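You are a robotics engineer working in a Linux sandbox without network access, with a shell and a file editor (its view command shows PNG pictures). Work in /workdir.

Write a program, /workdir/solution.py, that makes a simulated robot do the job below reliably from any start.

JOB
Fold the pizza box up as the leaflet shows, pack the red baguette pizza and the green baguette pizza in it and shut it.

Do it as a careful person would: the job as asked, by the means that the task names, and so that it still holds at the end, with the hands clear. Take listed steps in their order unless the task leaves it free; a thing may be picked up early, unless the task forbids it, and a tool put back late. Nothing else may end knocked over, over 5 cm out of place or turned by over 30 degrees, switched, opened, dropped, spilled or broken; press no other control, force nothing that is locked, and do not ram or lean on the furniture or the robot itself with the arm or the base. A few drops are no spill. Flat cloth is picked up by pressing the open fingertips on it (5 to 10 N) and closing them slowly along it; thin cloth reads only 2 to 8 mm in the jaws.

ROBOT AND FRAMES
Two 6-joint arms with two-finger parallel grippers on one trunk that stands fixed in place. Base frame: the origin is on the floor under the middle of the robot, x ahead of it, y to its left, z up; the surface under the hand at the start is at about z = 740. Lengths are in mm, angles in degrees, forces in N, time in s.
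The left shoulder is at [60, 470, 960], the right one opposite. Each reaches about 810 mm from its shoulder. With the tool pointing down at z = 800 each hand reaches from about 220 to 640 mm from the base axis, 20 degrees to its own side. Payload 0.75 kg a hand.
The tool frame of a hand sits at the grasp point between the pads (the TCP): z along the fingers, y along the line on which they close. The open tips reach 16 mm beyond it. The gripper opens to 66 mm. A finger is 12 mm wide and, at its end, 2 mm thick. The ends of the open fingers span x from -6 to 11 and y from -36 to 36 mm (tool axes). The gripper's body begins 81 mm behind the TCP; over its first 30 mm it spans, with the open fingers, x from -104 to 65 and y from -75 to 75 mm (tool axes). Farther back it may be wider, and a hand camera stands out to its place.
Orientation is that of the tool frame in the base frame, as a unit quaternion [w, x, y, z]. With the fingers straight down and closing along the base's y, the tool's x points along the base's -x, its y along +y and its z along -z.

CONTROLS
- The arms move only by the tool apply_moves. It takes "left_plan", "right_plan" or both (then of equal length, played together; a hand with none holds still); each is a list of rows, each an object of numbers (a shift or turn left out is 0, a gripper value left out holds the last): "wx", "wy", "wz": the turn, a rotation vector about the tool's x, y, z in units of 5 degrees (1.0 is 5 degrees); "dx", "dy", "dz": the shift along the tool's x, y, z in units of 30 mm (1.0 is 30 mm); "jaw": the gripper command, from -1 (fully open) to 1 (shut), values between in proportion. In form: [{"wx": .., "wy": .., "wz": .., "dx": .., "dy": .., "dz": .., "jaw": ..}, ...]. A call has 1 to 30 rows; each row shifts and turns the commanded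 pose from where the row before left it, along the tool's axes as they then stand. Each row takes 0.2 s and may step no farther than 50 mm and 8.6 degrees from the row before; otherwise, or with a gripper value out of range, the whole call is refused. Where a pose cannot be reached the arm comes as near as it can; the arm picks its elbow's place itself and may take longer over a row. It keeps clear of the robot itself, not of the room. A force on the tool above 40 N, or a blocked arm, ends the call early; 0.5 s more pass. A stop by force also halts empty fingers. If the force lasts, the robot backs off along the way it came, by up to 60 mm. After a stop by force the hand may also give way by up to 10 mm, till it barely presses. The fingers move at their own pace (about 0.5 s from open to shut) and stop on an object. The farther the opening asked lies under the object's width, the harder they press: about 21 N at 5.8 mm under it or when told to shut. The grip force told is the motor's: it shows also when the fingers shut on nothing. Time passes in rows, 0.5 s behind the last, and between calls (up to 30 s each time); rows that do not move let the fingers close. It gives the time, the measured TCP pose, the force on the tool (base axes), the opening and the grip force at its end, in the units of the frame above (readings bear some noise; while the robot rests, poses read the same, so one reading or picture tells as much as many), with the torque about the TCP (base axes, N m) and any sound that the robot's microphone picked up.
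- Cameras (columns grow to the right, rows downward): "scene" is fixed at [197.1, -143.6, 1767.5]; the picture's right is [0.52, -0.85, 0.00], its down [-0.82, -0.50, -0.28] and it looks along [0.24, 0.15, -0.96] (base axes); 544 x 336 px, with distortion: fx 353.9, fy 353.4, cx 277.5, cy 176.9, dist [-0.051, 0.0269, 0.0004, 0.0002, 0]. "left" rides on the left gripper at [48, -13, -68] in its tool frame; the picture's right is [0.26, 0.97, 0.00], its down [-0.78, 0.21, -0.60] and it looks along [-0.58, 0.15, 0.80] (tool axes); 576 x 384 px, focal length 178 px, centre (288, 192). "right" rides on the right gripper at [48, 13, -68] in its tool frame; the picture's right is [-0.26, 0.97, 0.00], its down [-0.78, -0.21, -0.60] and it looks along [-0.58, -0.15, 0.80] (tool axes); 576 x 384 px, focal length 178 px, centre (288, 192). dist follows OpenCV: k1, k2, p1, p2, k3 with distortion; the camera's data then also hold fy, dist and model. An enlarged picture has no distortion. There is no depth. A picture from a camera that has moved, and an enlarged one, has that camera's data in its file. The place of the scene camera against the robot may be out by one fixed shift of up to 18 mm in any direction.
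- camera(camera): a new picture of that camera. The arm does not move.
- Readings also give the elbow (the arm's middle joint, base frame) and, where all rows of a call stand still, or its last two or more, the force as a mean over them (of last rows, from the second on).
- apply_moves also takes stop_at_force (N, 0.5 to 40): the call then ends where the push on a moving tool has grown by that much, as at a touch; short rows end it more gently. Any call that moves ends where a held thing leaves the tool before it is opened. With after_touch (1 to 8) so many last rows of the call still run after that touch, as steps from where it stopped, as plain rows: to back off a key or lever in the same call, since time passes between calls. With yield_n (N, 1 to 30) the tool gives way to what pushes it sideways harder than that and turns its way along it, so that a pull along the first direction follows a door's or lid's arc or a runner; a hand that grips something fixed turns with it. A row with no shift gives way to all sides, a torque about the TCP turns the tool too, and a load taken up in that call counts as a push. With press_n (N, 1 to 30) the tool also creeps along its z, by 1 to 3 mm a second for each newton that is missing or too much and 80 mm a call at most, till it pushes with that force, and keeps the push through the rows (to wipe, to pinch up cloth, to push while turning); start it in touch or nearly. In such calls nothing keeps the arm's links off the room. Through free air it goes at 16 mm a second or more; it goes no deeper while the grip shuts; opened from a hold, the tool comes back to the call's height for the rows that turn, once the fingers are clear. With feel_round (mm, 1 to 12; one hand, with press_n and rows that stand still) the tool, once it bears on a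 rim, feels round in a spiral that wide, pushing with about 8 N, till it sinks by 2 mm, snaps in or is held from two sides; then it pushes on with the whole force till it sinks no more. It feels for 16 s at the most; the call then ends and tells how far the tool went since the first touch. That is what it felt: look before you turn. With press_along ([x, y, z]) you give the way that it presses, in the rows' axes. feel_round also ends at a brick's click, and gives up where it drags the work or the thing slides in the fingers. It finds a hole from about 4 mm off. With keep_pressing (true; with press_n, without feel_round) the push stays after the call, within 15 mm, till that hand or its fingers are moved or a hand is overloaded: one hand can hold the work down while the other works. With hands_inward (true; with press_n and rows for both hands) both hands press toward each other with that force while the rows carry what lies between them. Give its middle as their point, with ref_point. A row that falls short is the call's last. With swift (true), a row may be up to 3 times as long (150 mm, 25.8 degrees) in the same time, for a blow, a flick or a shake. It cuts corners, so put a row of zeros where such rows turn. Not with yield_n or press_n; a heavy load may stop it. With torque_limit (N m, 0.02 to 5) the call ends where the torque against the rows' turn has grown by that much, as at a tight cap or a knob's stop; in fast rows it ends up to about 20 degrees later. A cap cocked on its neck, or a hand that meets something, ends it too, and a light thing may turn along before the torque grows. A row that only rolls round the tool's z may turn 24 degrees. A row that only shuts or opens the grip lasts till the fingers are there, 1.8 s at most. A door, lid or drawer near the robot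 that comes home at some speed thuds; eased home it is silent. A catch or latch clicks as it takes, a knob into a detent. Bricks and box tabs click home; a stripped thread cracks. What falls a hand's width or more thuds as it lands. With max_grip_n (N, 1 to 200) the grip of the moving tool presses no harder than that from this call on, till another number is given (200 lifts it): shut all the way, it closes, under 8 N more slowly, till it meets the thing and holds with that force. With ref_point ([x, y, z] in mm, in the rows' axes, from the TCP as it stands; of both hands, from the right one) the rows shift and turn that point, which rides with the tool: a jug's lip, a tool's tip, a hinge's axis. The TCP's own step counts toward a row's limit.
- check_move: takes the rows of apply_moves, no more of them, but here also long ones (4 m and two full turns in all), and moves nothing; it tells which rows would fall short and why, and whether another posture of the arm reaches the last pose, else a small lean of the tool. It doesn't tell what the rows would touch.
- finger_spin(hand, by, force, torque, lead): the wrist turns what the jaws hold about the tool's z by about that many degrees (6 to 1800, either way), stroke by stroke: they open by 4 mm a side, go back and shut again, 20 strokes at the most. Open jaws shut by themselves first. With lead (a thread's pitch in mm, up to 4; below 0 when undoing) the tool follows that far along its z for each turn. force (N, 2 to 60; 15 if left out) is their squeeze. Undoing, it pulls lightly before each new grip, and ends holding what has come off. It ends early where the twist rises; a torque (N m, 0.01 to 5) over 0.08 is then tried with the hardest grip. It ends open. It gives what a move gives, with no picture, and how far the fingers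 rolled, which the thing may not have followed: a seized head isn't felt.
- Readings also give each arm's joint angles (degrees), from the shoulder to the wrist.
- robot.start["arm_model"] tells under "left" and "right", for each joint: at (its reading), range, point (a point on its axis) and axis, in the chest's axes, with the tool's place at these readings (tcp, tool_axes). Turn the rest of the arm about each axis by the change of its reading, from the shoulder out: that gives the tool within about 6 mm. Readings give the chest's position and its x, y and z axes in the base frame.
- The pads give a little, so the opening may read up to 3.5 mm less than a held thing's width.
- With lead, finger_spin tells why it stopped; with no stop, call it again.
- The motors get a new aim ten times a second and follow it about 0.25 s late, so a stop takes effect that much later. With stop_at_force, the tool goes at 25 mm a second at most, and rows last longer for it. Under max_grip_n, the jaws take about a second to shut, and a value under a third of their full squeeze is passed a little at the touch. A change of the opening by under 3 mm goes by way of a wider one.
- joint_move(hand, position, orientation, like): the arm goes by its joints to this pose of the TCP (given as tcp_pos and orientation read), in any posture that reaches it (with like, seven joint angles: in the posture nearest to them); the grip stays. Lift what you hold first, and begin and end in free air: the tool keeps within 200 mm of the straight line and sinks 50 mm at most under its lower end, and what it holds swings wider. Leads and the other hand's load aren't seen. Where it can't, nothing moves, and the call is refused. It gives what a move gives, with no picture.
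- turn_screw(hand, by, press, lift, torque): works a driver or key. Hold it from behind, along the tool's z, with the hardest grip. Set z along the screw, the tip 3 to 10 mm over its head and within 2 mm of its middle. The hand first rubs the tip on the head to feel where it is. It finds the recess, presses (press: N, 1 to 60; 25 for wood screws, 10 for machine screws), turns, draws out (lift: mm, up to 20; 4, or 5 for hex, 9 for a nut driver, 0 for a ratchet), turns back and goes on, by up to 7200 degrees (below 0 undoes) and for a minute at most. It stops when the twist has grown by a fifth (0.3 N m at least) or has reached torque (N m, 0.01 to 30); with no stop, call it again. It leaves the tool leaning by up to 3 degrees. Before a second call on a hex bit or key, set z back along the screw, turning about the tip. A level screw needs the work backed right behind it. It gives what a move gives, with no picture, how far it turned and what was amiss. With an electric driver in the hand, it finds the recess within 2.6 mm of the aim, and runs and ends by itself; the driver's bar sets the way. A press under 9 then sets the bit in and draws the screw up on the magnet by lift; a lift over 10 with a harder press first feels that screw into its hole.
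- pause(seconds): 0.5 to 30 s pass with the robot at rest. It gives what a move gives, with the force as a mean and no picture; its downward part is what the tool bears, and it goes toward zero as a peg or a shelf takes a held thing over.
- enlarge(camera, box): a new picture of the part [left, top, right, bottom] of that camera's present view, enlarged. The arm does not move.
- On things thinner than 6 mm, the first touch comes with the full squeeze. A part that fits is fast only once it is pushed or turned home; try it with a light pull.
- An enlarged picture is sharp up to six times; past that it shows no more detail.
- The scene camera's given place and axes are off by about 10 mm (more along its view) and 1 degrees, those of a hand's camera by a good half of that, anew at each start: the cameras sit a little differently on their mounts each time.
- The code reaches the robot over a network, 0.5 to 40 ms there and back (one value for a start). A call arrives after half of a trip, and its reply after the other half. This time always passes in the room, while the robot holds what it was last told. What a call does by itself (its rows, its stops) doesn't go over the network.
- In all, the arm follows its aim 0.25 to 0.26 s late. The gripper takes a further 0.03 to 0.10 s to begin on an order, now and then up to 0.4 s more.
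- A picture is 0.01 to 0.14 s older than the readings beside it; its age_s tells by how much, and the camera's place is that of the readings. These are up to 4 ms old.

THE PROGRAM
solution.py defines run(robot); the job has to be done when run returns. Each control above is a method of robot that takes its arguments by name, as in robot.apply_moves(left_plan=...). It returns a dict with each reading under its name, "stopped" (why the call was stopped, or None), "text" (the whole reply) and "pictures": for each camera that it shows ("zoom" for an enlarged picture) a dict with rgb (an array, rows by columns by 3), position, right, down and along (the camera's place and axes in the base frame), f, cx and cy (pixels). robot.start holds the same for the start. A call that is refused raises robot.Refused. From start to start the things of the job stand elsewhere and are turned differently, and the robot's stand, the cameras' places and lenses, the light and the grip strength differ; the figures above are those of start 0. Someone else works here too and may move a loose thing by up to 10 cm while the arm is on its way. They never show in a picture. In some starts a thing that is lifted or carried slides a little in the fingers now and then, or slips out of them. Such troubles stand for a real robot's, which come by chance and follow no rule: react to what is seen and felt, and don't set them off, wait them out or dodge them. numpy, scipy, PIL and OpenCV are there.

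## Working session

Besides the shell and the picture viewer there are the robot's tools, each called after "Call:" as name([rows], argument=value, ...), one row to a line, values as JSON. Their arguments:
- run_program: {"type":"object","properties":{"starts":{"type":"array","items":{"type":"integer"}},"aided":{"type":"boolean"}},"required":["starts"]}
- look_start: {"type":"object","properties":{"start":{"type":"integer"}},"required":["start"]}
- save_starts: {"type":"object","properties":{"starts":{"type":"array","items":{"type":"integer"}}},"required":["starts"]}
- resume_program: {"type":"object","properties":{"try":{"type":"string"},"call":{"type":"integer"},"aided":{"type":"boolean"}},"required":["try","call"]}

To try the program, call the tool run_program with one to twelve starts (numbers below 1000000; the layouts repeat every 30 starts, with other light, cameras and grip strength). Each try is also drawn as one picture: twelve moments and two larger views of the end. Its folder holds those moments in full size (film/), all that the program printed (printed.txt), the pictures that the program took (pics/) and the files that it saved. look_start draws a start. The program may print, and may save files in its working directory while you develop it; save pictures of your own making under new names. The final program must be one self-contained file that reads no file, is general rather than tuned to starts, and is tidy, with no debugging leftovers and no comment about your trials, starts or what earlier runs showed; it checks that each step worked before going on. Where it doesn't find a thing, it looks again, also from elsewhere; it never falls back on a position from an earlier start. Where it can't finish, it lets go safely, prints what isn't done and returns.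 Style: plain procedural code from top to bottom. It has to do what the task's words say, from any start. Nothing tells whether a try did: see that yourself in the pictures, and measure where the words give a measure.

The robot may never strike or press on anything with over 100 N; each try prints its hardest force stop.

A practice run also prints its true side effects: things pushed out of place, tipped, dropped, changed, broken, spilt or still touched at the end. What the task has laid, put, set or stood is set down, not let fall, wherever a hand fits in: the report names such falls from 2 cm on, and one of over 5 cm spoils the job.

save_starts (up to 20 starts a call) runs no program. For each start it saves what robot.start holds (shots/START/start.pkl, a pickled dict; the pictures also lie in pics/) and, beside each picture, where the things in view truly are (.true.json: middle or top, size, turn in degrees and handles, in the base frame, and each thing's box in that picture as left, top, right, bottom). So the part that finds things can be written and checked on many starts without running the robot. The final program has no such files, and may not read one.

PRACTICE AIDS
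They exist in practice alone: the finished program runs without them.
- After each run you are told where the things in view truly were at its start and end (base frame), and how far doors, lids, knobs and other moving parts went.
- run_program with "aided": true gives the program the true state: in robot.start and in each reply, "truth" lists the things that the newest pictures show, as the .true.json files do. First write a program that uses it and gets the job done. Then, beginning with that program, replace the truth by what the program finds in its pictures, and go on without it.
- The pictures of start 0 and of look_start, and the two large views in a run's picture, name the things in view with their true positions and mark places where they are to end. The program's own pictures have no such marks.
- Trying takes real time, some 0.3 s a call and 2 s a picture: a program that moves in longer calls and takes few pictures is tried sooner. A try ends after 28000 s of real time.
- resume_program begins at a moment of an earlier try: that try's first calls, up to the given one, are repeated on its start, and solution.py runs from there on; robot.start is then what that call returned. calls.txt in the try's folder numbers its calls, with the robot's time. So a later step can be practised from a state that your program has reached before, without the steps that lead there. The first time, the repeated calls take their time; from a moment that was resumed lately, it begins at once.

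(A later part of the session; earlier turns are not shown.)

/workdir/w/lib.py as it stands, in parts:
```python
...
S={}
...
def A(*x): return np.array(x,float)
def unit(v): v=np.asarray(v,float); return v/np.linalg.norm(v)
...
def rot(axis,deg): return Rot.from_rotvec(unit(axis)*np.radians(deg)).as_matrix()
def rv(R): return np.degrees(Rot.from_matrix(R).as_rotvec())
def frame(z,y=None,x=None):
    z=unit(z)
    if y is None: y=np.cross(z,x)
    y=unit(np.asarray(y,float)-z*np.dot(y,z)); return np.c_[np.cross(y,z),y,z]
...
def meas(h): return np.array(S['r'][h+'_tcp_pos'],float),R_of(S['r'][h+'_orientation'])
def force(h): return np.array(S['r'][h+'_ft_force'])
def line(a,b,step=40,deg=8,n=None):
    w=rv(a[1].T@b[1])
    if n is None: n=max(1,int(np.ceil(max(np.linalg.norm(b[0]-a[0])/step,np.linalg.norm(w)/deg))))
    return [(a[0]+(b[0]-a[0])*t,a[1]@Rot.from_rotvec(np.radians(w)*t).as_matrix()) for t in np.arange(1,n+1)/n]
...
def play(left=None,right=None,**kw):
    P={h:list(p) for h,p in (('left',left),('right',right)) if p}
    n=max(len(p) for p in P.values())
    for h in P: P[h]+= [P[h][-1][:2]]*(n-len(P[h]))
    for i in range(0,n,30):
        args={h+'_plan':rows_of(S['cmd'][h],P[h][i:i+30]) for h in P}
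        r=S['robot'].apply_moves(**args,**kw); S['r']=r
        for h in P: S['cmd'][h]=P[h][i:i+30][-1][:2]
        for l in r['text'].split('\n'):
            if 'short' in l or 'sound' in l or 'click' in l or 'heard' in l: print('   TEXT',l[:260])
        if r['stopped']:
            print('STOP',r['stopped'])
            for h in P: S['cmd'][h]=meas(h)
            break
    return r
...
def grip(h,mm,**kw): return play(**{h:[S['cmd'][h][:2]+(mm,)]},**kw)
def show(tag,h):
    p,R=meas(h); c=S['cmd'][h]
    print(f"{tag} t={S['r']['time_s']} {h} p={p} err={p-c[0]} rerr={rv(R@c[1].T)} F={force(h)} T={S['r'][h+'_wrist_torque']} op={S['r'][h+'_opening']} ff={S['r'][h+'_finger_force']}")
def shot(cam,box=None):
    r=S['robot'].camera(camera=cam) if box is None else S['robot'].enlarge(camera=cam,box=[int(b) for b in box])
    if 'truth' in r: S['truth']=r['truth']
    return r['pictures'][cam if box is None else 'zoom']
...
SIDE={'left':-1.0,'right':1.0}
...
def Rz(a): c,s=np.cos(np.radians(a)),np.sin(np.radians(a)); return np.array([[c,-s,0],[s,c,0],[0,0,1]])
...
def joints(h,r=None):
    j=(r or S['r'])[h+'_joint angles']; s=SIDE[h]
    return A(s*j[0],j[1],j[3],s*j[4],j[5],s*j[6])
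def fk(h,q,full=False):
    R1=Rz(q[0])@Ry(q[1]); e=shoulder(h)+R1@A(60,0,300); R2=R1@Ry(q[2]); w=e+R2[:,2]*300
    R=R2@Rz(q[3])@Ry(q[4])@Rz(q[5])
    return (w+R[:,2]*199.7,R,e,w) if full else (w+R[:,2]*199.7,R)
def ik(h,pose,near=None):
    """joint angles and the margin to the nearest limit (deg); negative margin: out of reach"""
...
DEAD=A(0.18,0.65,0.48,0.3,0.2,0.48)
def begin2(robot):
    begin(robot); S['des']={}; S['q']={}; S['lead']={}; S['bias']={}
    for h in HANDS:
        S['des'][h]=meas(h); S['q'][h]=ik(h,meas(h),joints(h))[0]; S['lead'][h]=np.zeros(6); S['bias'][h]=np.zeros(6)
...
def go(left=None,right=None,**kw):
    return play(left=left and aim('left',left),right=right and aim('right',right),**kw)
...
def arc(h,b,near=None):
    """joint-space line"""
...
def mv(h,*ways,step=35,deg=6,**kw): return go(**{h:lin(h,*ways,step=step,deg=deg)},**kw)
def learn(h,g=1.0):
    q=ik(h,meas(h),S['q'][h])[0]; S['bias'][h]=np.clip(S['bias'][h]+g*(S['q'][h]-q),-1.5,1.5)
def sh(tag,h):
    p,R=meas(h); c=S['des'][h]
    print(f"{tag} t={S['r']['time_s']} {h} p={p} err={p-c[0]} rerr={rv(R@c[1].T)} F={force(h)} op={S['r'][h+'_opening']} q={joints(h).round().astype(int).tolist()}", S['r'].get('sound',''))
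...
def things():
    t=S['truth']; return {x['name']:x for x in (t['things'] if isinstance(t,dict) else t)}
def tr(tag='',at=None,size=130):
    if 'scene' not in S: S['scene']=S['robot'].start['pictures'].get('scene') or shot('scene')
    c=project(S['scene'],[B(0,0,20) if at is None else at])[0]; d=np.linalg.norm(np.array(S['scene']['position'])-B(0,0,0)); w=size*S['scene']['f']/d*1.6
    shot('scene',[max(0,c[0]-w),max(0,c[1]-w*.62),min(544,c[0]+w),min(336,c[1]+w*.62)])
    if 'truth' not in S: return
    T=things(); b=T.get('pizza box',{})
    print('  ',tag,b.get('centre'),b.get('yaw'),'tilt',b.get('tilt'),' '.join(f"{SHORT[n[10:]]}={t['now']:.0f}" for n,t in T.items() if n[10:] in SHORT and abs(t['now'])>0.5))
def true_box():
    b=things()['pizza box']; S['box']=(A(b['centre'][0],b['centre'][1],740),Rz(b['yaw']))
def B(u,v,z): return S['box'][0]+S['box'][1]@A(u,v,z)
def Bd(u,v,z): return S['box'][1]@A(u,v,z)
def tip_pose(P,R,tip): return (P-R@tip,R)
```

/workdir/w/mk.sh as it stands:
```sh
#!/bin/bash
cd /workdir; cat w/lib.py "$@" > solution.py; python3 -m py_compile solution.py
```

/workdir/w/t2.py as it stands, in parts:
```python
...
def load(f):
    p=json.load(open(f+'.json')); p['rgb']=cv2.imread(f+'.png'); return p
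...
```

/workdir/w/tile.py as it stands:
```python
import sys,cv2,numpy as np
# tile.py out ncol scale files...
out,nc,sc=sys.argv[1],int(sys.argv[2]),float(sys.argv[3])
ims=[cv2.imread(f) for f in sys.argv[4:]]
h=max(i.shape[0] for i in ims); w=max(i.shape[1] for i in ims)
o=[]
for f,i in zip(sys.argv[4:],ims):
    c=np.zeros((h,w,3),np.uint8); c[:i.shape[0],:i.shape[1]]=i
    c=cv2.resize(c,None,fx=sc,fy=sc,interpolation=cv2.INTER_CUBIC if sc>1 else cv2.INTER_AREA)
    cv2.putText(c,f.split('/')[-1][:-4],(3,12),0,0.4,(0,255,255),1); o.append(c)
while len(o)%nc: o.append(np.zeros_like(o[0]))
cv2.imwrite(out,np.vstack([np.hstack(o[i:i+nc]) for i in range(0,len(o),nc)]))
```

View /workdir/w/t.png

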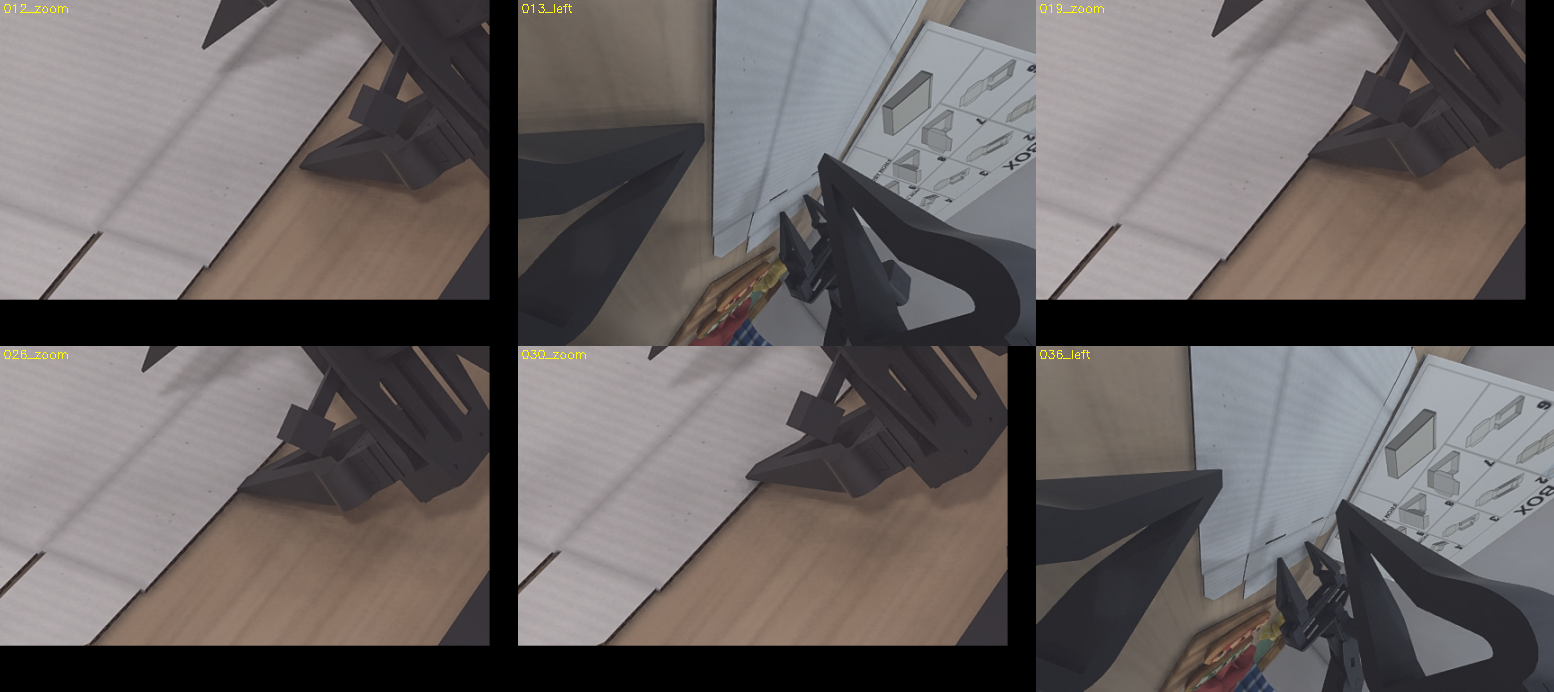

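```bash
cd /workdir; cat >> w/lib.py <<'E'
def shift(h,d,step=35,**kw):
    p,R=S['des'][h]; return mv(h,(p+np.asarray(d,float),R),step=step,**kw)
def press(h,F,d=(0,0,-1),far=40):
    d=unit(d); gone=0
    while gone<far:
        f=-force(h)@d
        if f>F*0.85: return True
        s=float(np.clip((F-f)/1.5,1,4)); shift(h,d*s); gone+=s
    return False
def tipuv(h,tip):
    p,R=meas(h); return S['box'][1].T@(p+R@tip-S['box'][0])
E
cat > w/e3.py <<'E'
def run(robot):
    begin2(robot); S['truth']=robot.start['truth']; true_box()
    Rh=frame(Bd(0,0.45,-1),y=Bd(1,0,0))
    if Rh[2,0]>0: Rh=Rh@Rz(180)
    hold=lambda z: tip_pose(B(0,-125,z),Rh,A(6,0,16))
    go(right=arc('right',hold(80)))
    mv('right',hold(15)); learn('right'); press('right',22); sh('hold','right')
    for tilt in (12,30,45,-10):
        tr(); true_box()
        Rl=frame(Bd(np.tan(np.radians(tilt)),0,-1),x=Bd(0,1,0))
        sg=-np.sign(Rl[:,1]@Bd(1,0,0)); tip=A(2.5,sg*34,16)
        if tilt<0: tip=A(2.5,0,16)
        L=lambda u,z: tip_pose(B(u,40,z),Rl,tip)
        go(left=arc('left',L(-158,60)+(66 if tilt>0 else 0,)))
        mv('left',L(-158,12)); learn('left'); press('left',6)
        print(tilt,'touch',tipuv('left',tip),force('left'))
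        shift('left',[0,0,2])
        for i in range(8):
            shift('left',Bd(4,0,0),step=2); print('  in',tipuv('left',tip),force('left'))
            if -force('left')@Bd(1,0,0)>9: break
        tr('in',B(-130,40,0),50); shot('left',[100,60,340,220])
        for i in range(5):
            shift('left',Bd(0.5,0,2.5),step=1); print('  up',tipuv('left',tip),force('left')); tr('',B(-130,40,0),50)
        if things()['pizza box left side']['now']>3: break
        shift('left',Bd(-10,0,40))
E
w/mk.sh w/e3.py
```

```text
(no output)
```

Call:
run_program(starts=[19], aided=true)

```text
start 19: the program ran to its end; ended at 97 s after 122 calls; force stops 0; side effects: pizza box front is still touched; picture: runs/009_start19/film.png
truly, at the start (base frame, mm): pizza box middle [433.0, 90.0, 741.0], turned 4.0 degrees; red baguette pizza middle [528.0, -293.0, 761.0], turned -67.0 degrees; pizza box inside top [433.0, 91.0, 743.0], turned 4.0 degrees; green baguette pizza middle [504.0, -229.0, 761.0], turned -72.0 degrees; pizza box left side middle [315.0, 81.0, 741.0], turned to 0.0 degrees (shut 90.0, open 0.0); pizza box left front ear middle [324.0, -41.0, 741.0], turned to -0.0 degrees (shut 90.0, open 0.0); pizza box left back ear middle [306.0, 203.0, 741.0], turned to 0.0 degrees (shut 90.0, open 0.0); pizza box front wall middle [442.0, -33.0, 741.0], turned to -0.0 degrees (shut 90.0, open 0.0); pizza box back wall middle [424.0, 213.0, 741.0], turned to -0.0 degrees (shut 90.0, open 0.0); pizza box wall top middle [444.0, -63.0, 741.0], turned to -0.0 degrees (shut 90.0, open 0.0); pizza box inner wall middle [446.0, -92.0, 741.0], turned to -0.0 degrees (shut 90.0, open 0.0); pizza box right side middle [551.0, 98.0, 741.0],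 turned to 0.0 degrees (shut 90.0, open 0.0); pizza box right front ear middle [560.0, -24.0, 741.0], turned to -0.0 degrees (shut 90.0, open 0.0); pizza box right back ear middle [542.0, 220.0, 741.0], turned to 0.0 degrees (shut 90.0, open 0.0); pizza box left lid wing middle [307.0, 326.0, 741.0], turned to 0.0 degrees (shut 90.0, open 0.0); pizza box lid middle [415.0, 330.0, 741.0], turned to 0.0 degrees (shut 90.0, open 0.0)
truly, at the end (base frame, mm): pizza box middle [459.0, 96.0, 741.0], turned -1.0 degrees; red baguette pizza middle [528.0, -293.0, 761.0], turned -67.0 degrees; pizza box inside top [459.0, 98.0, 743.0], turned -1.0 degrees; green baguette pizza middle [504.0, -229.0, 761.0], turned -72.0 degrees; pizza box front wall middle [457.0, -27.0, 741.0], turned to -0.0 degrees (shut 90.0, open 0.0); pizza box wall top middle [457.0, -57.0, 741.0], turned to 0.3 degrees (shut 90.0, open 0.0); pizza box inner wall middle [456.0, -86.0, 742.0], turned to 0.0 degrees (shut 90.0, open 0.0); pizza box left side middle [340.0, 98.0, 741.0], turned to 0.0 degrees (shut 90.0, open 0.0); pizza box left back ear middle [342.0, 220.0, 742.0], turned to 0.0 degrees (shut 90.0, open 0.0); pizza box left front ear middle [339.0, -25.0, 742.0], turned to 0.0 degrees (shut 90.0, open 0.0); pizza box right front ear middle [575.0, -28.0, 742.0], turned to 0.1 degrees (shut 90.0, open 0.0); pizza box right side middle [577.0, 95.0, 742.0], turned to 0.0 degrees (shut 90.0, open 0.0); pizza box back wall middle [460.0, 219.0, 742.0], turned to -0.0 degrees (shut 90.0, open 0.0); pizza box left lid wing middle [354.0, 342.0, 742.0], turned to 0.0 degrees (shut 90.0, open 0.0); serving board middle [516.0, -261.0, 746.0], turned -70.0 degrees; pizza box lid middle [461.0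, 337.0, 742.0], turned to 0.0 degrees (shut 90.0, open 0.0)
truly, parts that move: pizza box left side turns from 90 (shut) to 0 (open) degrees: 0 at the start, 0 to 0.9 on the way, 0 at the end; pizza box left front ear turns from 90 (shut) to 0 (open) degrees: -0 at the start, -0 to -0 on the way, 0 at the end; pizza box left back ear turns from 90 (shut) to 0 (open) degrees: 0 at the start, 0 to 0 on the way, 0 at the end; pizza box front wall turns from 90 (shut) to 0 (open) degrees: -0 at the start, -0 to -0 on the way, -0 at the end; pizza box back wall turns from 90 (shut) to 0 (open) degrees: -0 at the start, -0.1 to -0 on the way, -0 at the end; pizza box wall top turns from 90 (shut) to 0 (open) degrees: -0 at the start, -0 to 0.3 on the way, 0.3 at the end; pizza box inner wall turns from 90 (shut) to 0 (open) degrees: -0 at the start, -0 to -0 on the way, 0 at the end; pizza box right side turns from 90 (shut) to 0 (open) degrees: 0 at the start, 0 to 0 on the way, 0 at the end
.5]
  in [-154.8   36.7    3.3] [-0.7  0.8  0.1]
  in [-151.1   36.8    3.2] [-0.9  1.5  0.5]
  in [-147.3   37.4    2.1] [-0.7  1.7  1. ]
  in [-143.2   37.     2.4] [-0.5  1.5  1.5]
  in [-143.    35.6    1.9] [-3.1  0.8  0.7]
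  in [-141.2   35.3    1.4] [-3.3  1.2  0.3]
  in [-139.3   34.7    1.3] [-3.6  1.8  0.2]
  in [-135.4   34.5    1.3] [-5.1  1.4  0.9]
   in [448.0, 100.0, 742.0] 3.0 tilt 0 
  up [-130.5   37.1    4.5] [-0.5 -0.5 -0.8]
    [449.0, 99.0, 741.0] 2.0 tilt 0 
  up [-126.6   37.7    6.8] [-0.1 -0.3 -1.4]
    [449.0, 99.0, 741.0] 2.0 tilt 0 
  up [-126.    37.3    8.9] [-0.5 -0.2 -1.5]
    [449.0, 100.0, 741.0] 2.0 tilt 0 
  up [-125.2   37.3   12.2] [-0.5 -0.3 -2.4]
    [449.0, 100.0, 741.0] 2.0 tilt 0 
  up [-124.5   37.5   15.3] [ 0.5 -0.2 -0.9]
    [449.0, 100.0, 741.0] 2.0 tilt 0 
    [449.0, 100.0, 741.0] 2.0 tilt 0 
45 touch [-157.    40.4    2.1] [-2.7  5.   9.3]
  in [-154.6   38.5    2.7] [-0.5  0.1  0.1]
  in [-150.9   37.1    3.6] [-1.3  0.9  0.8]
  in [-148.9   37.5    2.2] [-3.3  2.8  4.8]
  in [-148.1   36.7    2.2] [-6.1  5.5  7.1]
  in [-147.7   36.4    2.1] [-8.7  5.8 10.7]
  in [-146.3   34.9    2.2] [-10.4   5.3  11.3]
   in [449.0, 100.0, 741.0] 2.0 tilt 0 
  up [-141.2   37.1    2.3] [-2.5 -0.5 -1.3]
    [450.0, 99.0, 742.0] 2.0 tilt 0 
  up [-140.5   37.     4. ] [-1.9 -1.4 -2. ]
    [451.0, 99.0, 741.0] 2.0 tilt 0 
  up [-135.1   39.5    7.5] [-0.2 -1.  -2.4]
    [451.0, 99.0, 742.0] 2.0 tilt 0 L=1
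  up [-134.4   40.7    9.9] [ 0.6 -0.8 -2.4]
    [451.0, 99.0, 742.0] 2.0 tilt 0 L=1
  up [-133.8   39.9   12.9] [ 1.3 -1.  -2.2]
    [451.0, 99.0, 742.0] 2.0 tilt 0 L=1
    [451.0, 99.0, 742.0] 2.0 tilt 0 L=1
-10 touch [-159.3   39.6    0.2] [-2.4  2.9  8.3]
  in [-153.6   39.1    0.8] [-1.5  1.4  0.6]
  in [-149.9   38.5    0.5] [-1.9  1.8  1.6]
  in [-147.    38.6    0.2] [-2.6  1.8  0.1]
  in [-147.    38.5    0.2] [-5.3  3.5  3. ]
  in [-146.9   38.5    0.2] [-6.7  4.1  4.5]
  in [-146.8   38.5    0.2] [-8.9  6.   7.3]
  in [-146.8   38.3    0.2] [-11.6   7.5  10.3]
   in [451.0, 99.0, 742.0] 2.0 tilt 0 L=1
  up [-137.2   37.1    2. ] [-3.4  0.   0. ]
    [458.0, 96.0, 741.0] 0.0 tilt 0 
  up [-128.9   39.4    4. ] [-0.4 -0.2 -1.5]
    [459.0, 96.0, 741.0] -1.0 tilt 0 
  up [-127.9   38.8    6.3] [-0.3  0.3 -0.5]
    [459.0, 96.0, 741.0] -1.0 tilt 0 
  up [-127.4   38.6    9.8] [-0.5 -0.5 -0.5]
    [459.0, 96.0, 741.0] -1.0 tilt 0 
  up [-127.5   38.5   12.3] [ 0.2 -0.6 -2. ]
    [459.0, 96.0, 741.0] -1.0 tilt 0
```

```bash
cd /workdir; head -26 runs/009_start19/printed.txt | cut -c1-200;  python3 w/tile.py w/t.png 4 0.7 $(ls runs/009_start19/pics/*.png | sed -n '5,8p;13,16p;21,24p')
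```

```text
hold t=11.3 right p=[448.4 -28.2 760.4] err=[ 6.6  7.6 20.3] rerr=[ 1.9 -0.8 -0.5] F=[-5.8 -7.7 19.7] op=66.0 q=[42, 52, 70, 28, 44, -70] 
    [440.0, 98.0, 742.0] 5.0 tilt 0 
12 touch [-159.    44.1    0.2] [-1.7  4.7  6.2]
  in [-155.2   38.     3.9] [-0.6  1.5  0.5]
  in [-151.3   37.8    3.1] [-1.2  2.1 -0.4]
  in [-148.    38.2    3. ] [-1.4  0.8  0.5]
  in [-143.6   37.5    2.8] [-1.4  2.2  0.4]
  in [-141.5   37.2    3.3] [-1.9  1.4  1.1]
  in [-137.2   37.1    3.4] [-2.4  1.8  0.6]
  in [-134.    36.8    3.1] [-2.6  1.5  3.1]
  in [-127.7   38.     3.3] [-2.   1.8  1.5]
   in [441.0, 99.0, 741.0] 5.0 tilt 0 
  up [-126.1   37.8    5.6] [-0.2 -0.9 -0.9]
    [441.0, 99.0, 741.0] 5.0 tilt 0 
  up [-124.4   35.     9.8] [ 0.8 -1.  -2. ]
    [441.0, 99.0, 741.0] 5.0 tilt 0 
  up [-124.3   35.2   11.8] [ 0.  -1.6 -1.4]
    [441.0, 99.0, 741.0] 5.0 tilt 0 
  up [-124.1   35.2   14.8] [ 1.2 -1.8 -1.6]
    [441.0, 99.0, 741.0] 5.0 tilt 0 
  up [-124.3   35.9   16.3] [ 0.1 -1.3 -2.4]
    [441.0, 99.0, 741.0] 5.0 tilt 0 
    [441.0, 100.0, 741.0] 5.0 tilt 0 
30 touch [-157.7   41.4    1.1] [-2.4  4.8  8.5]
  in [-154.8   36.7    3.3] [-0.7  0.8  0.1]
  in [-151.1   36.8    3.2] [-0.9  1.5  0.5]
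```

View /workdir/w/t.png

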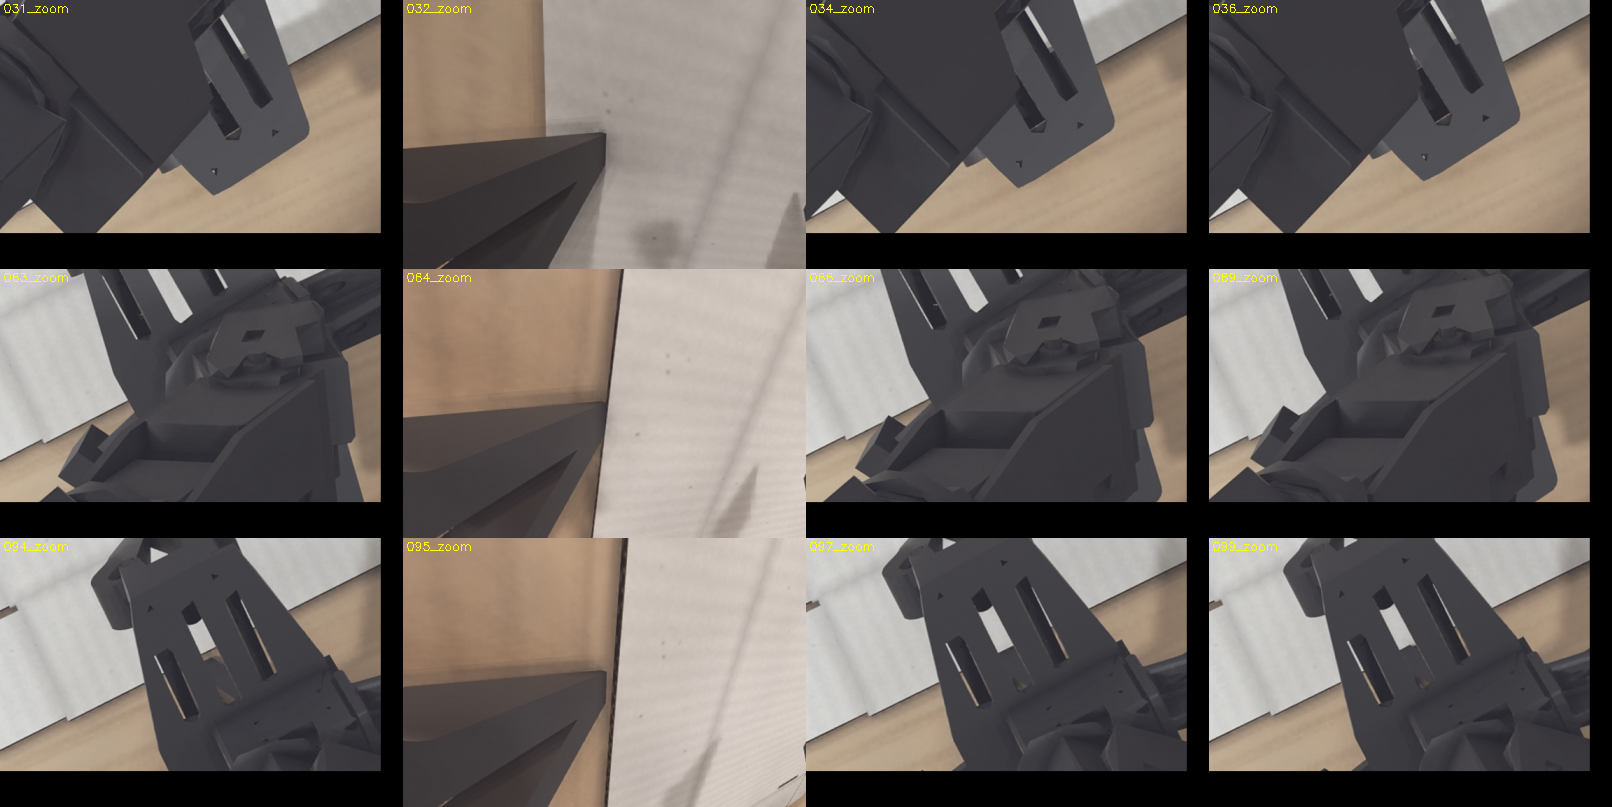

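```bash
cd /workdir; python3 - <<'E'
s=open('w/lib.py').read()
s=s.replace("        for h in P: S['cmd'][h]=P[h][i:i+30][-1][:2]\n","        for h in P: S['cmd'][h]=P[h][i:i+30][-1][:2]\n        S.setdefault('log',[]).append(({h:S['cmd'][h] for h in P},{k:v for k,v in r.items() if k not in ('pictures','text','truth')}))\n")
s+='''
def savelog(): pickle.dump(S.get('log'),open('log.pkl','wb'))
def jac(h,q,tip=A(0,0,0)):
    p,R=fk(h,q); p=p+R@tip; J=np.zeros((6,6))
    for k in range(6):
        d=q.copy(); d[k]+=0.01; a,Q=fk(h,d); J[:3,k]=(a+Q@tip-p)/np.radians(0.01)/1000; J[3:,k]=rv(Q@R.T)/0.01
    return J
'''
open('w/lib.py','w').write(s)
E
cat > w/e5.py <<'E'
def run(robot):
    begin2(robot)
    for h,P,z,y in (('left',A(330,480,740),[0.5,0,-1],[0,1,0]),('right',A(380,-150,740),[0,0.3,-1],[1,0,0]),('right',A(380,-330,740),[0.4,-0.4,-1],[0,1,0])):
        R=frame(z,y=y); tip=A(2.5,0,16)
        go(**{h:arc(h,tip_pose(P+[0,0,80],R,tip)+(0,))}); mv(h,tip_pose(P+[0,0,12],R,tip)); learn(h); press(h,18)
        c=S['cmd'][h]; S['log'].append('start')
        for d in ([0,0,-3],[5,0,-3],[-5,0,-3],[-10,0,-3],[0,5,-3],[0,-5,-3],[0,-10,-3],[0,0,0],[0,0,4],[0,0,-4]):
            play(**{h:[(c[0]+d,c[1])]*2})
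        for w in ([1,0,0],[-1,0,0],[0,1,0],[0,-1,0],[0,0,1],[0,0,-1]):
            play(**{h:[(c[0],rot(w,3)@c[1])]*2})
        S['log'].append('end')
        mv(h,tip_pose(P+[0,0,5],R,tip),step=5);mv(h,tip_pose(P+[0,0,150],R,tip))
    savelog()
E
w/mk.sh w/e5.py; python3 -c "
import json
for t in json.load(open('shots/22/pics/000_scene.true.json'))['things']: print(t['name'],t.get('centre'))" | grep -v 'box '
```

```text
red baguette pizza [612.0, -184.0, 761.0]
green baguette pizza [573.0, -129.0, 761.0]
```

Call:
run_program(starts=[22])

```text
start 22: the program ran to its end; ended at 80 s after 78 calls; force stops 0; side effects: none; picture: runs/010_start22/film.png
truly, at the start (base frame, mm): pizza box middle [382.0, 96.0, 741.0], turned 2.0 degrees; red baguette pizza middle [612.0, -184.0, 761.0], turned -52.0 degrees; pizza box inside top [382.0, 98.0, 743.0], turned 2.0 degrees; green baguette pizza middle [573.0, -129.0, 761.0], turned -57.0 degrees; pizza box left back ear middle [260.0, 215.0, 741.0], turned to 0.0 degrees (shut 90.0, open 0.0); pizza box left side middle [264.0, 92.0, 741.0], turned to -0.0 degrees (shut 90.0, open 0.0); pizza box back wall middle [378.0, 219.0, 741.0], turned to -0.0 degrees (shut 90.0, open 0.0); pizza box left lid wing middle [267.0, 337.0, 741.0], turned to 0.0 degrees (shut 90.0, open 0.0); pizza box lid middle [375.0, 337.0, 741.0], turned to 0.0 degrees (shut 90.0, open 0.0); pizza box right back ear middle [496.0, 222.0, 741.0], turned to 0.0 degrees (shut 90.0, open 0.0); pizza box right side middle [500.0, 99.0, 741.0], turned to 0.0 degrees (shut 90.0, open 0.0); pizza box left front ear middle [267.0, -30.0, 741.0], turned to -0.0 degrees (shut 90.0, open 0.0); pizza box front wall middle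 [385.0, -27.0, 741.0], turned to -0.0 degrees (shut 90.0, open 0.0); pizza box wall top middle [386.0, -57.0, 741.0], turned to -0.0 degrees (shut 90.0, open 0.0); pizza box right lid wing middle [483.0, 344.0, 741.0], turned to 0.0 degrees (shut 90.0, open 0.0); pizza box inner wall middle [387.0, -87.0, 741.0], turned to -0.0 degrees (shut 90.0, open 0.0)
truly, at the end (base frame, mm): pizza box middle [382.0, 96.0, 741.0], turned 2.0 degrees; red baguette pizza middle [612.0, -184.0, 761.0], turned -52.0 degrees; pizza box inside top [382.0, 98.0, 743.0], turned 2.0 degrees; green baguette pizza middle [573.0, -129.0, 761.0], turned -57.0 degrees; red napkin middle [385.0, -401.0, 756.0], its own corners [[403.0, -472.0, 741.0], [484.0, -376.0, 764.0], [417.0, -271.0, 741.0], [308.0, -412.0, 741.0]], 35% lying open; pizza box lid flap middle [372.0, 450.0, 741.0], turned to 0.0 degrees (shut 90.0, open 0.0); yellow dish cloth middle [614.0, -403.0, 754.0], its own corners [[714.0, -404.0, 751.0], [663.0, -365.0, 741.0], [511.0, -377.0, 741.0], [633.0, -517.0, 742.0]], 37% lying open; pizza box inner wall middle [387.0, -87.0, 741.0], turned to -0.0 degrees (shut 90.0, open 0.0); pizza box lid middle [375.0, 337.0, 741.0], turned to 0.0 degrees (shut 90.0, open 0.0); pizza box left lid wing middle [267.0, 337.0, 741.0], turned to 0.0 degrees (shut 90.0, open 0.0); brown pot lid middle [441.0, 652.0, 747.0], turned 90.0 degrees; pizza box wall top middle [386.0, -57.0, 741.0], turned to -0.0 degrees (shut 90.0, open 0.0); serving board middle [593.0, -157.0, 746.0], turned -55.0 degrees; pizza box right lid wing middle [483.0, 344.0, 741.0], turned to 0.0 degrees (shut 90.0, open 0.0); pizza box front wall middle [385.0, -27.0, 741.0], turned to -0.0 degrees (shut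 90.0, open 0.0); blue pot lid middle [536.0, 652.0, 747.0], turned 90.0 degrees
truly, parts that move: pizza box left back ear turns from 90 (shut) to 0 (open) degrees: 0 at the start, 0 to 0 on the way, 0 at the end; pizza box left side turns from 90 (shut) to 0 (open) degrees: -0 at the start, -0 to -0 on the way, -0 at the end; pizza box back wall turns from 90 (shut) to 0 (open) degrees: -0 at the start, -0 to -0 on the way, -0 at the end; pizza box left lid wing turns from 90 (shut) to 0 (open) degrees: 0 at the start, 0 to 0 on the way, 0 at the end; pizza box lid turns from 90 (shut) to 0 (open) degrees: 0 at the start, 0 to 0 on the way, 0 at the end; pizza box right back ear turns from 90 (shut) to 0 (open) degrees: 0 at the start, 0 to 0 on the way, 0 at the end; pizza box right side turns from 90 (shut) to 0 (open) degrees: 0 at the start, 0 to 0 on the way, 0 at the end; pizza box left front ear turns from 90 (shut) to 0 (open) degrees: -0 at the start, -0 to -0 on the way, -0 at the end
   TEXT left hand out of reach, approached as far as the arm can: row 1 (row 1: the arm can't take that pose from this posture; short by 25.0 mm and 1.0 degrees)
   TEXT left hand out of reach, approached as far as the arm can: row 1 (row 1: the arm can't take that pose from this posture; short by 7.0 mm and 1.0 degrees)
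   TEXT left hand out of reach, approached as far as the arm can: row 1 (row 1: the arm can't take that pose from this posture; short by 7.0 mm and 0.0 degrees)
   TEXT left hand out of reach, approached as far as the arm can: row 1 (row 1: the arm can't take that pose from this posture; short by 3.0 mm and 2.0 degrees)
   TEXT left hand out of reach, approached as far as the arm can: row 1 (row 1: the arm can't take that pose from this posture; short by 0.0 mm and 4.0 degrees)
```

```bash
cd /workdir; cat > w/t3.py <<'E'
exec(open('w/lib.py').read())
import matplotlib; matplotlib.use('Agg'); import matplotlib.pyplot as plt
log=pickle.load(open('runs/010_start22/log.pkl','rb'))
on=False; D=[]; seg=0
for e in log:
    if e=='start': on=True; seg+=1; continue
    if e=='end': on=False; continue
    c,r=e
    for h in c:
        S['r']=r; q=ik(h,meas(h),joints(h))[0]; qc=ik(h,c[h],q)[0]
        tau=-jac(h,q).T@np.r_[r[h+'_ft_force'],r[h+'_wrist_torque']]
        D.append(np.r_[seg if on else 0,qc-q,tau,q])
D=np.array(D)
for s in (1,2,3): print(D[D[:,0]==s][0,13:])
f,ax=plt.subplots(2,3,figsize=(12,6))
for k in range(6):
    a=ax[k//3,k%3]
    for s,c in enumerate('krgb'): m=D[:,0]==s; a.plot(D[m,1+k],D[m,7+k],c+'.')
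    a.grid(); a.set_title(str(k))
plt.tight_layout(); plt.savefig('w/t.png',dpi=90)
E
python3 w/t3.py
```

```text
Traceback (most recent call last):
  File "/workdir/w/t3.py", line 2, in <module>
    import matplotlib; matplotlib.use('Agg'); import matplotlib.pyplot as plt
    ^^^^^^^^^^^^^^^^^
ModuleNotFoundError: No module named 'matplotlib'
```

View /workdir/w/t.png

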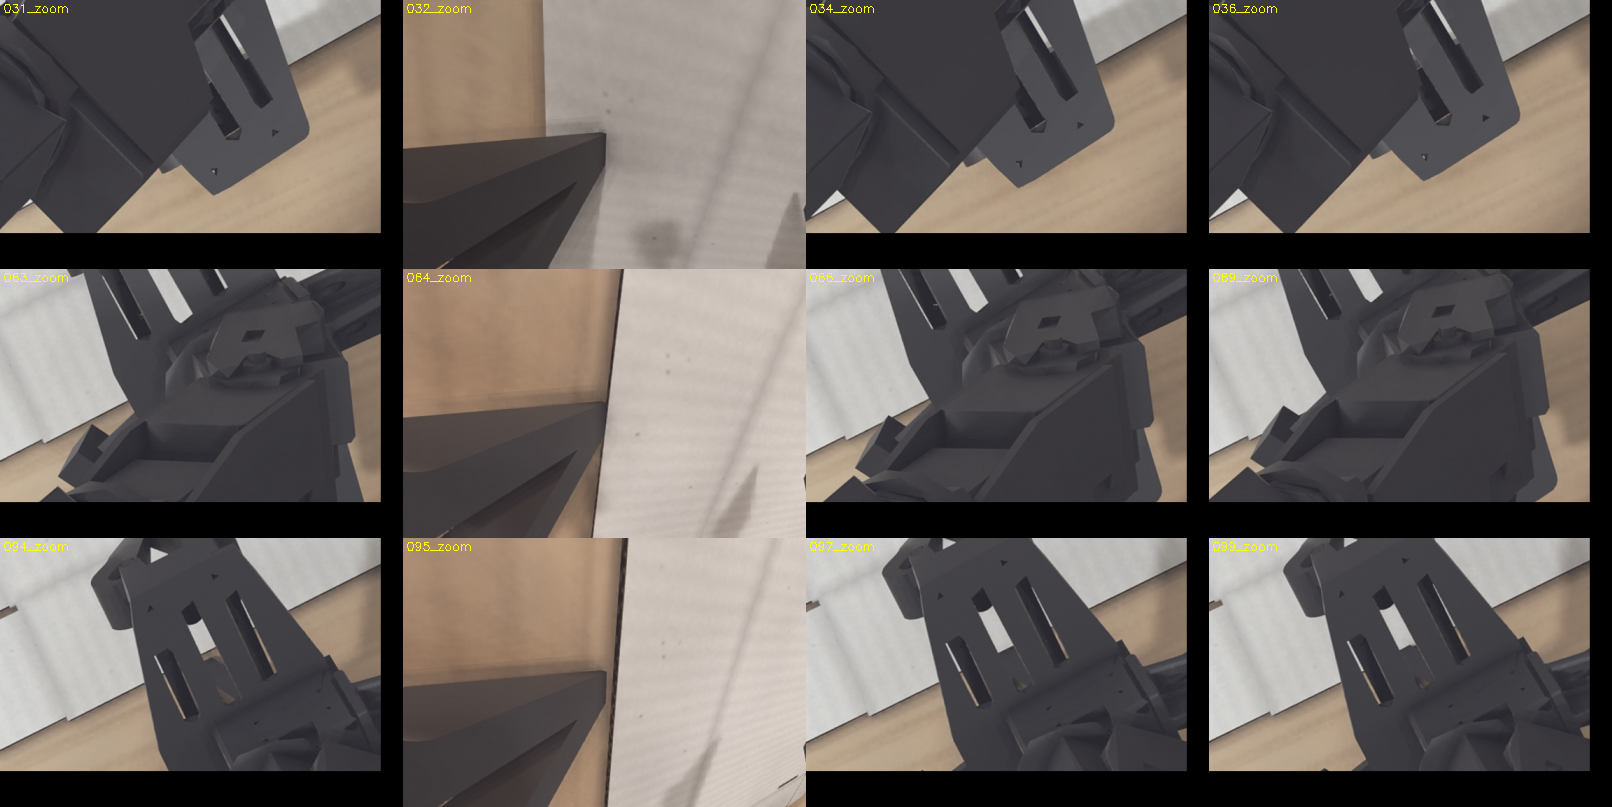

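```bash
cd /workdir; cat > w/plot.py <<'E'
import numpy as np,cv2
COL=[(0,0,0),(0,0,220),(0,160,0),(220,0,0),(0,150,200),(180,0,180)]
def panel(series,title='',W=360,H=260,lines=False):
    im=np.full((H,W,3),255,np.uint8); X=np.concatenate([s[0] for s in series]); Y=np.concatenate([s[1] for s in series])
    x0,x1,y0,y1=X.min(),X.max()+1e-9,Y.min(),Y.max()+1e-9
    f=lambda x,y:(int(35+(x-x0)/(x1-x0)*(W-45)),int(H-20-(y-y0)/(y1-y0)*(H-35)))
    def ticks(a,b):
        s=10**np.floor(np.log10((b-a)/2)); s*=1 if (b-a)/s<8 else 2 if (b-a)/s<14 else 5
        return np.arange(np.ceil(a/s)*s,b,s)
    for t in ticks(x0,x1): cv2.line(im,f(t,y0),f(t,y1),(220,220,220)); cv2.putText(im,'%g'%round(t,4),(f(t,y0)[0]-8,H-5),0,0.35,(0,0,0))
    for t in ticks(y0,y1): cv2.line(im,f(x0,t),f(x1,t),(220,220,220)); cv2.putText(im,'%g'%round(t,4),(2,f(x0,t)[1]+3),0,0.35,(0,0,0))
    for k,(x,y) in enumerate(series):
        P=[f(a,b) for a,b in zip(x,y)]
        for p in P: cv2.circle(im,p,2,COL[k%6],-1)
        if lines: cv2.polylines(im,[np.array(P)],False,COL[k%6])
    cv2.putText(im,title,(40,12),0,0.45,(0,0,0)); return im
def grid(ps,n,out='w/t.png'):
    while len(ps)%n: ps.append(np.zeros_like(ps[0]))
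    cv2.imwrite(out,np.vstack([np.hstack(ps[i:i+n]) for i in range(0,len(ps),n)]))
E
python3 - <<'E'
s=open('w/t3.py').read()
s=s.replace("import matplotlib; matplotlib.use('Agg'); import matplotlib.pyplot as plt","exec(open('w/plot.py').read())")
s=s[:s.index('f,ax=')]+"""D=D[np.abs(D[:,1:7]).max(1)<6]
D=D[np.argmax(D[:,0]==2)-8:]
grid([panel([(D[D[:,0]==s,1+k],D[D[:,0]==s,7+k]) for s in range(4)],str(k)) for k in range(6)],3)
"""
open('w/t3.py','w').write(s)
E
python3 w/t3.py
```

```text
[  2.5   0.  156.1 -84.5   1.7  86.6]
[ 38.3  33.7 106.4  24.5  32.3 108.2]
[ 41.   28.3 124.5 -55.8  37.8  93.3]
```

View /workdir/w/t.png

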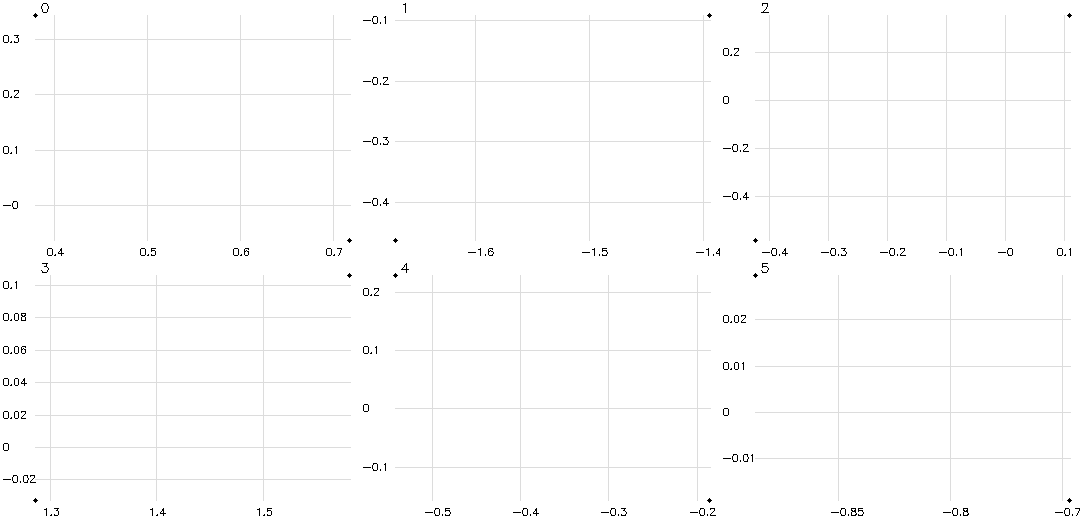

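```bash
cd /workdir; sed -i '/^D=D\[np.argmax/d' w/t3.py; sed -i 's/for h in c:/for h in [k for k in c if k=="right"]:/; s/for s in (1,2,3): print/for s in (2,3): print/' w/t3.py; cat >> w/t3.py <<'E'
for k in range(6):
    m=D[:,0]>1; X=np.c_[np.radians(D[m,1+k]),D[m,0]==2,D[m,0]==3]; c=np.linalg.lstsq(X,D[m,7+k],rcond=None)[0]; print(k,c.round(2).tolist(),np.std(X@c-D[m,7+k]).round(2))
E
python3 w/t3.py
```

```text
[ 38.3  33.7 106.4  24.5  32.3 108.2]
[ 41.   28.3 124.5 -55.8  37.8  93.3]
0 [56.86, -0.32, -0.42] 0.45
1 [159.18, 4.12, 3.71] 0.93
2 [112.92, -0.44, 1.31] 0.64
3 [22.01, -0.73, -0.17] 0.2
4 [54.13, -1.39, -0.26] 0.52
5 [1.99, 0.02, 0.08] 0.03
```

View /workdir/w/t.png

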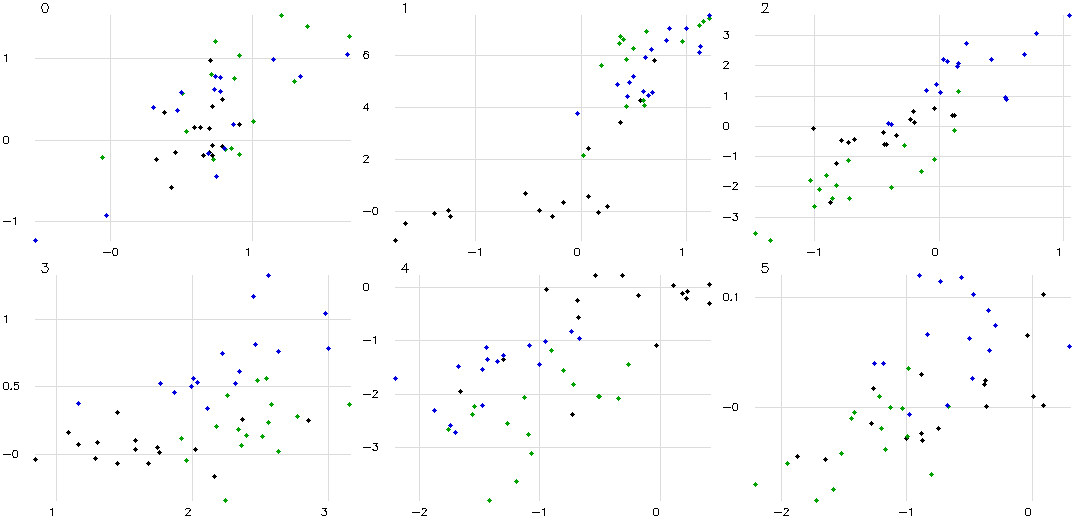

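```bash
cd /workdir; cat >> w/lib.py <<'E'
KJ=A(60,265,200,50,50,8)
def anchor(h,pose,near=None):
    q,m=ik(h,pose,near); s=SIDE[h]; x,y,z,w=Rot.from_matrix(pose[1]).as_quat()
    S['r']=S['robot'].joint_move(hand=h,position=[float(v) for v in pose[0]],orientation=[float(w),float(x),float(y),float(z)],like=[float(v) for v in (s*q[0],q[1],0,q[2],s*q[3],q[4],s*q[5])])
    S['cmd'][h]=pose[:2]; S['des'][h]=pose[:2]; S['q'][h]=q; S['lead'][h]=np.zeros(6)
E
cat > w/e5.py <<'E'
def run(robot):
    begin2(robot); rng=np.random.default_rng(1); S['log']=[]
    for h,P,z,y in (('left',A(530,380,740),[0.1,0,-1],[0,1,0]),('left',A(530,380,740),[0,-0.7,-1],[1,0,0]),('right',A(540,-230,740),[0,0.1,-1],[0,1,0]),('right',A(540,-230,740),[-0.1,0.7,-1],[-1,0,0])):
        R=frame(z,y=y); tip=A(2.5,0,16)
        anchor(h,tip_pose(P+[0,0,150],R,tip)); sh('anch',h); grip(h,0)
        for i in range(8):
            mv(h,tip_pose(P+[0,0,120]+rng.uniform(-40,40,3),rot(rng.normal(size=3),10)@R,tip))
        mv(h,tip_pose(P+[0,0,40],R,tip));mv(h,tip_pose(P+[0,0,12],R,tip)); press(h,6)
        S['log'].append('start')
        for i in range(16):
            q=ik(h,meas(h),S['q'][h])[0]
            fz=rng.uniform(8,24); F=np.r_[rng.uniform(-.45,.45,2)*fz,-fz]
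            tau=jac(h,q,tip)[:3].T@F
            play(**{h:[fk(h,q+np.degrees(tau/KJ)+DEAD*np.clip(tau/KJ*200,-1,1))]*3})
            if i<3: print(F,-force(h))
        S['log'].append('end')
        mv(h,tip_pose(P+[0,0,5],R,tip),step=5);mv(h,tip_pose(P+[0,0,150],R,tip))
    savelog()
E
w/mk.sh w/e5.py
```

```text
(no output)
```

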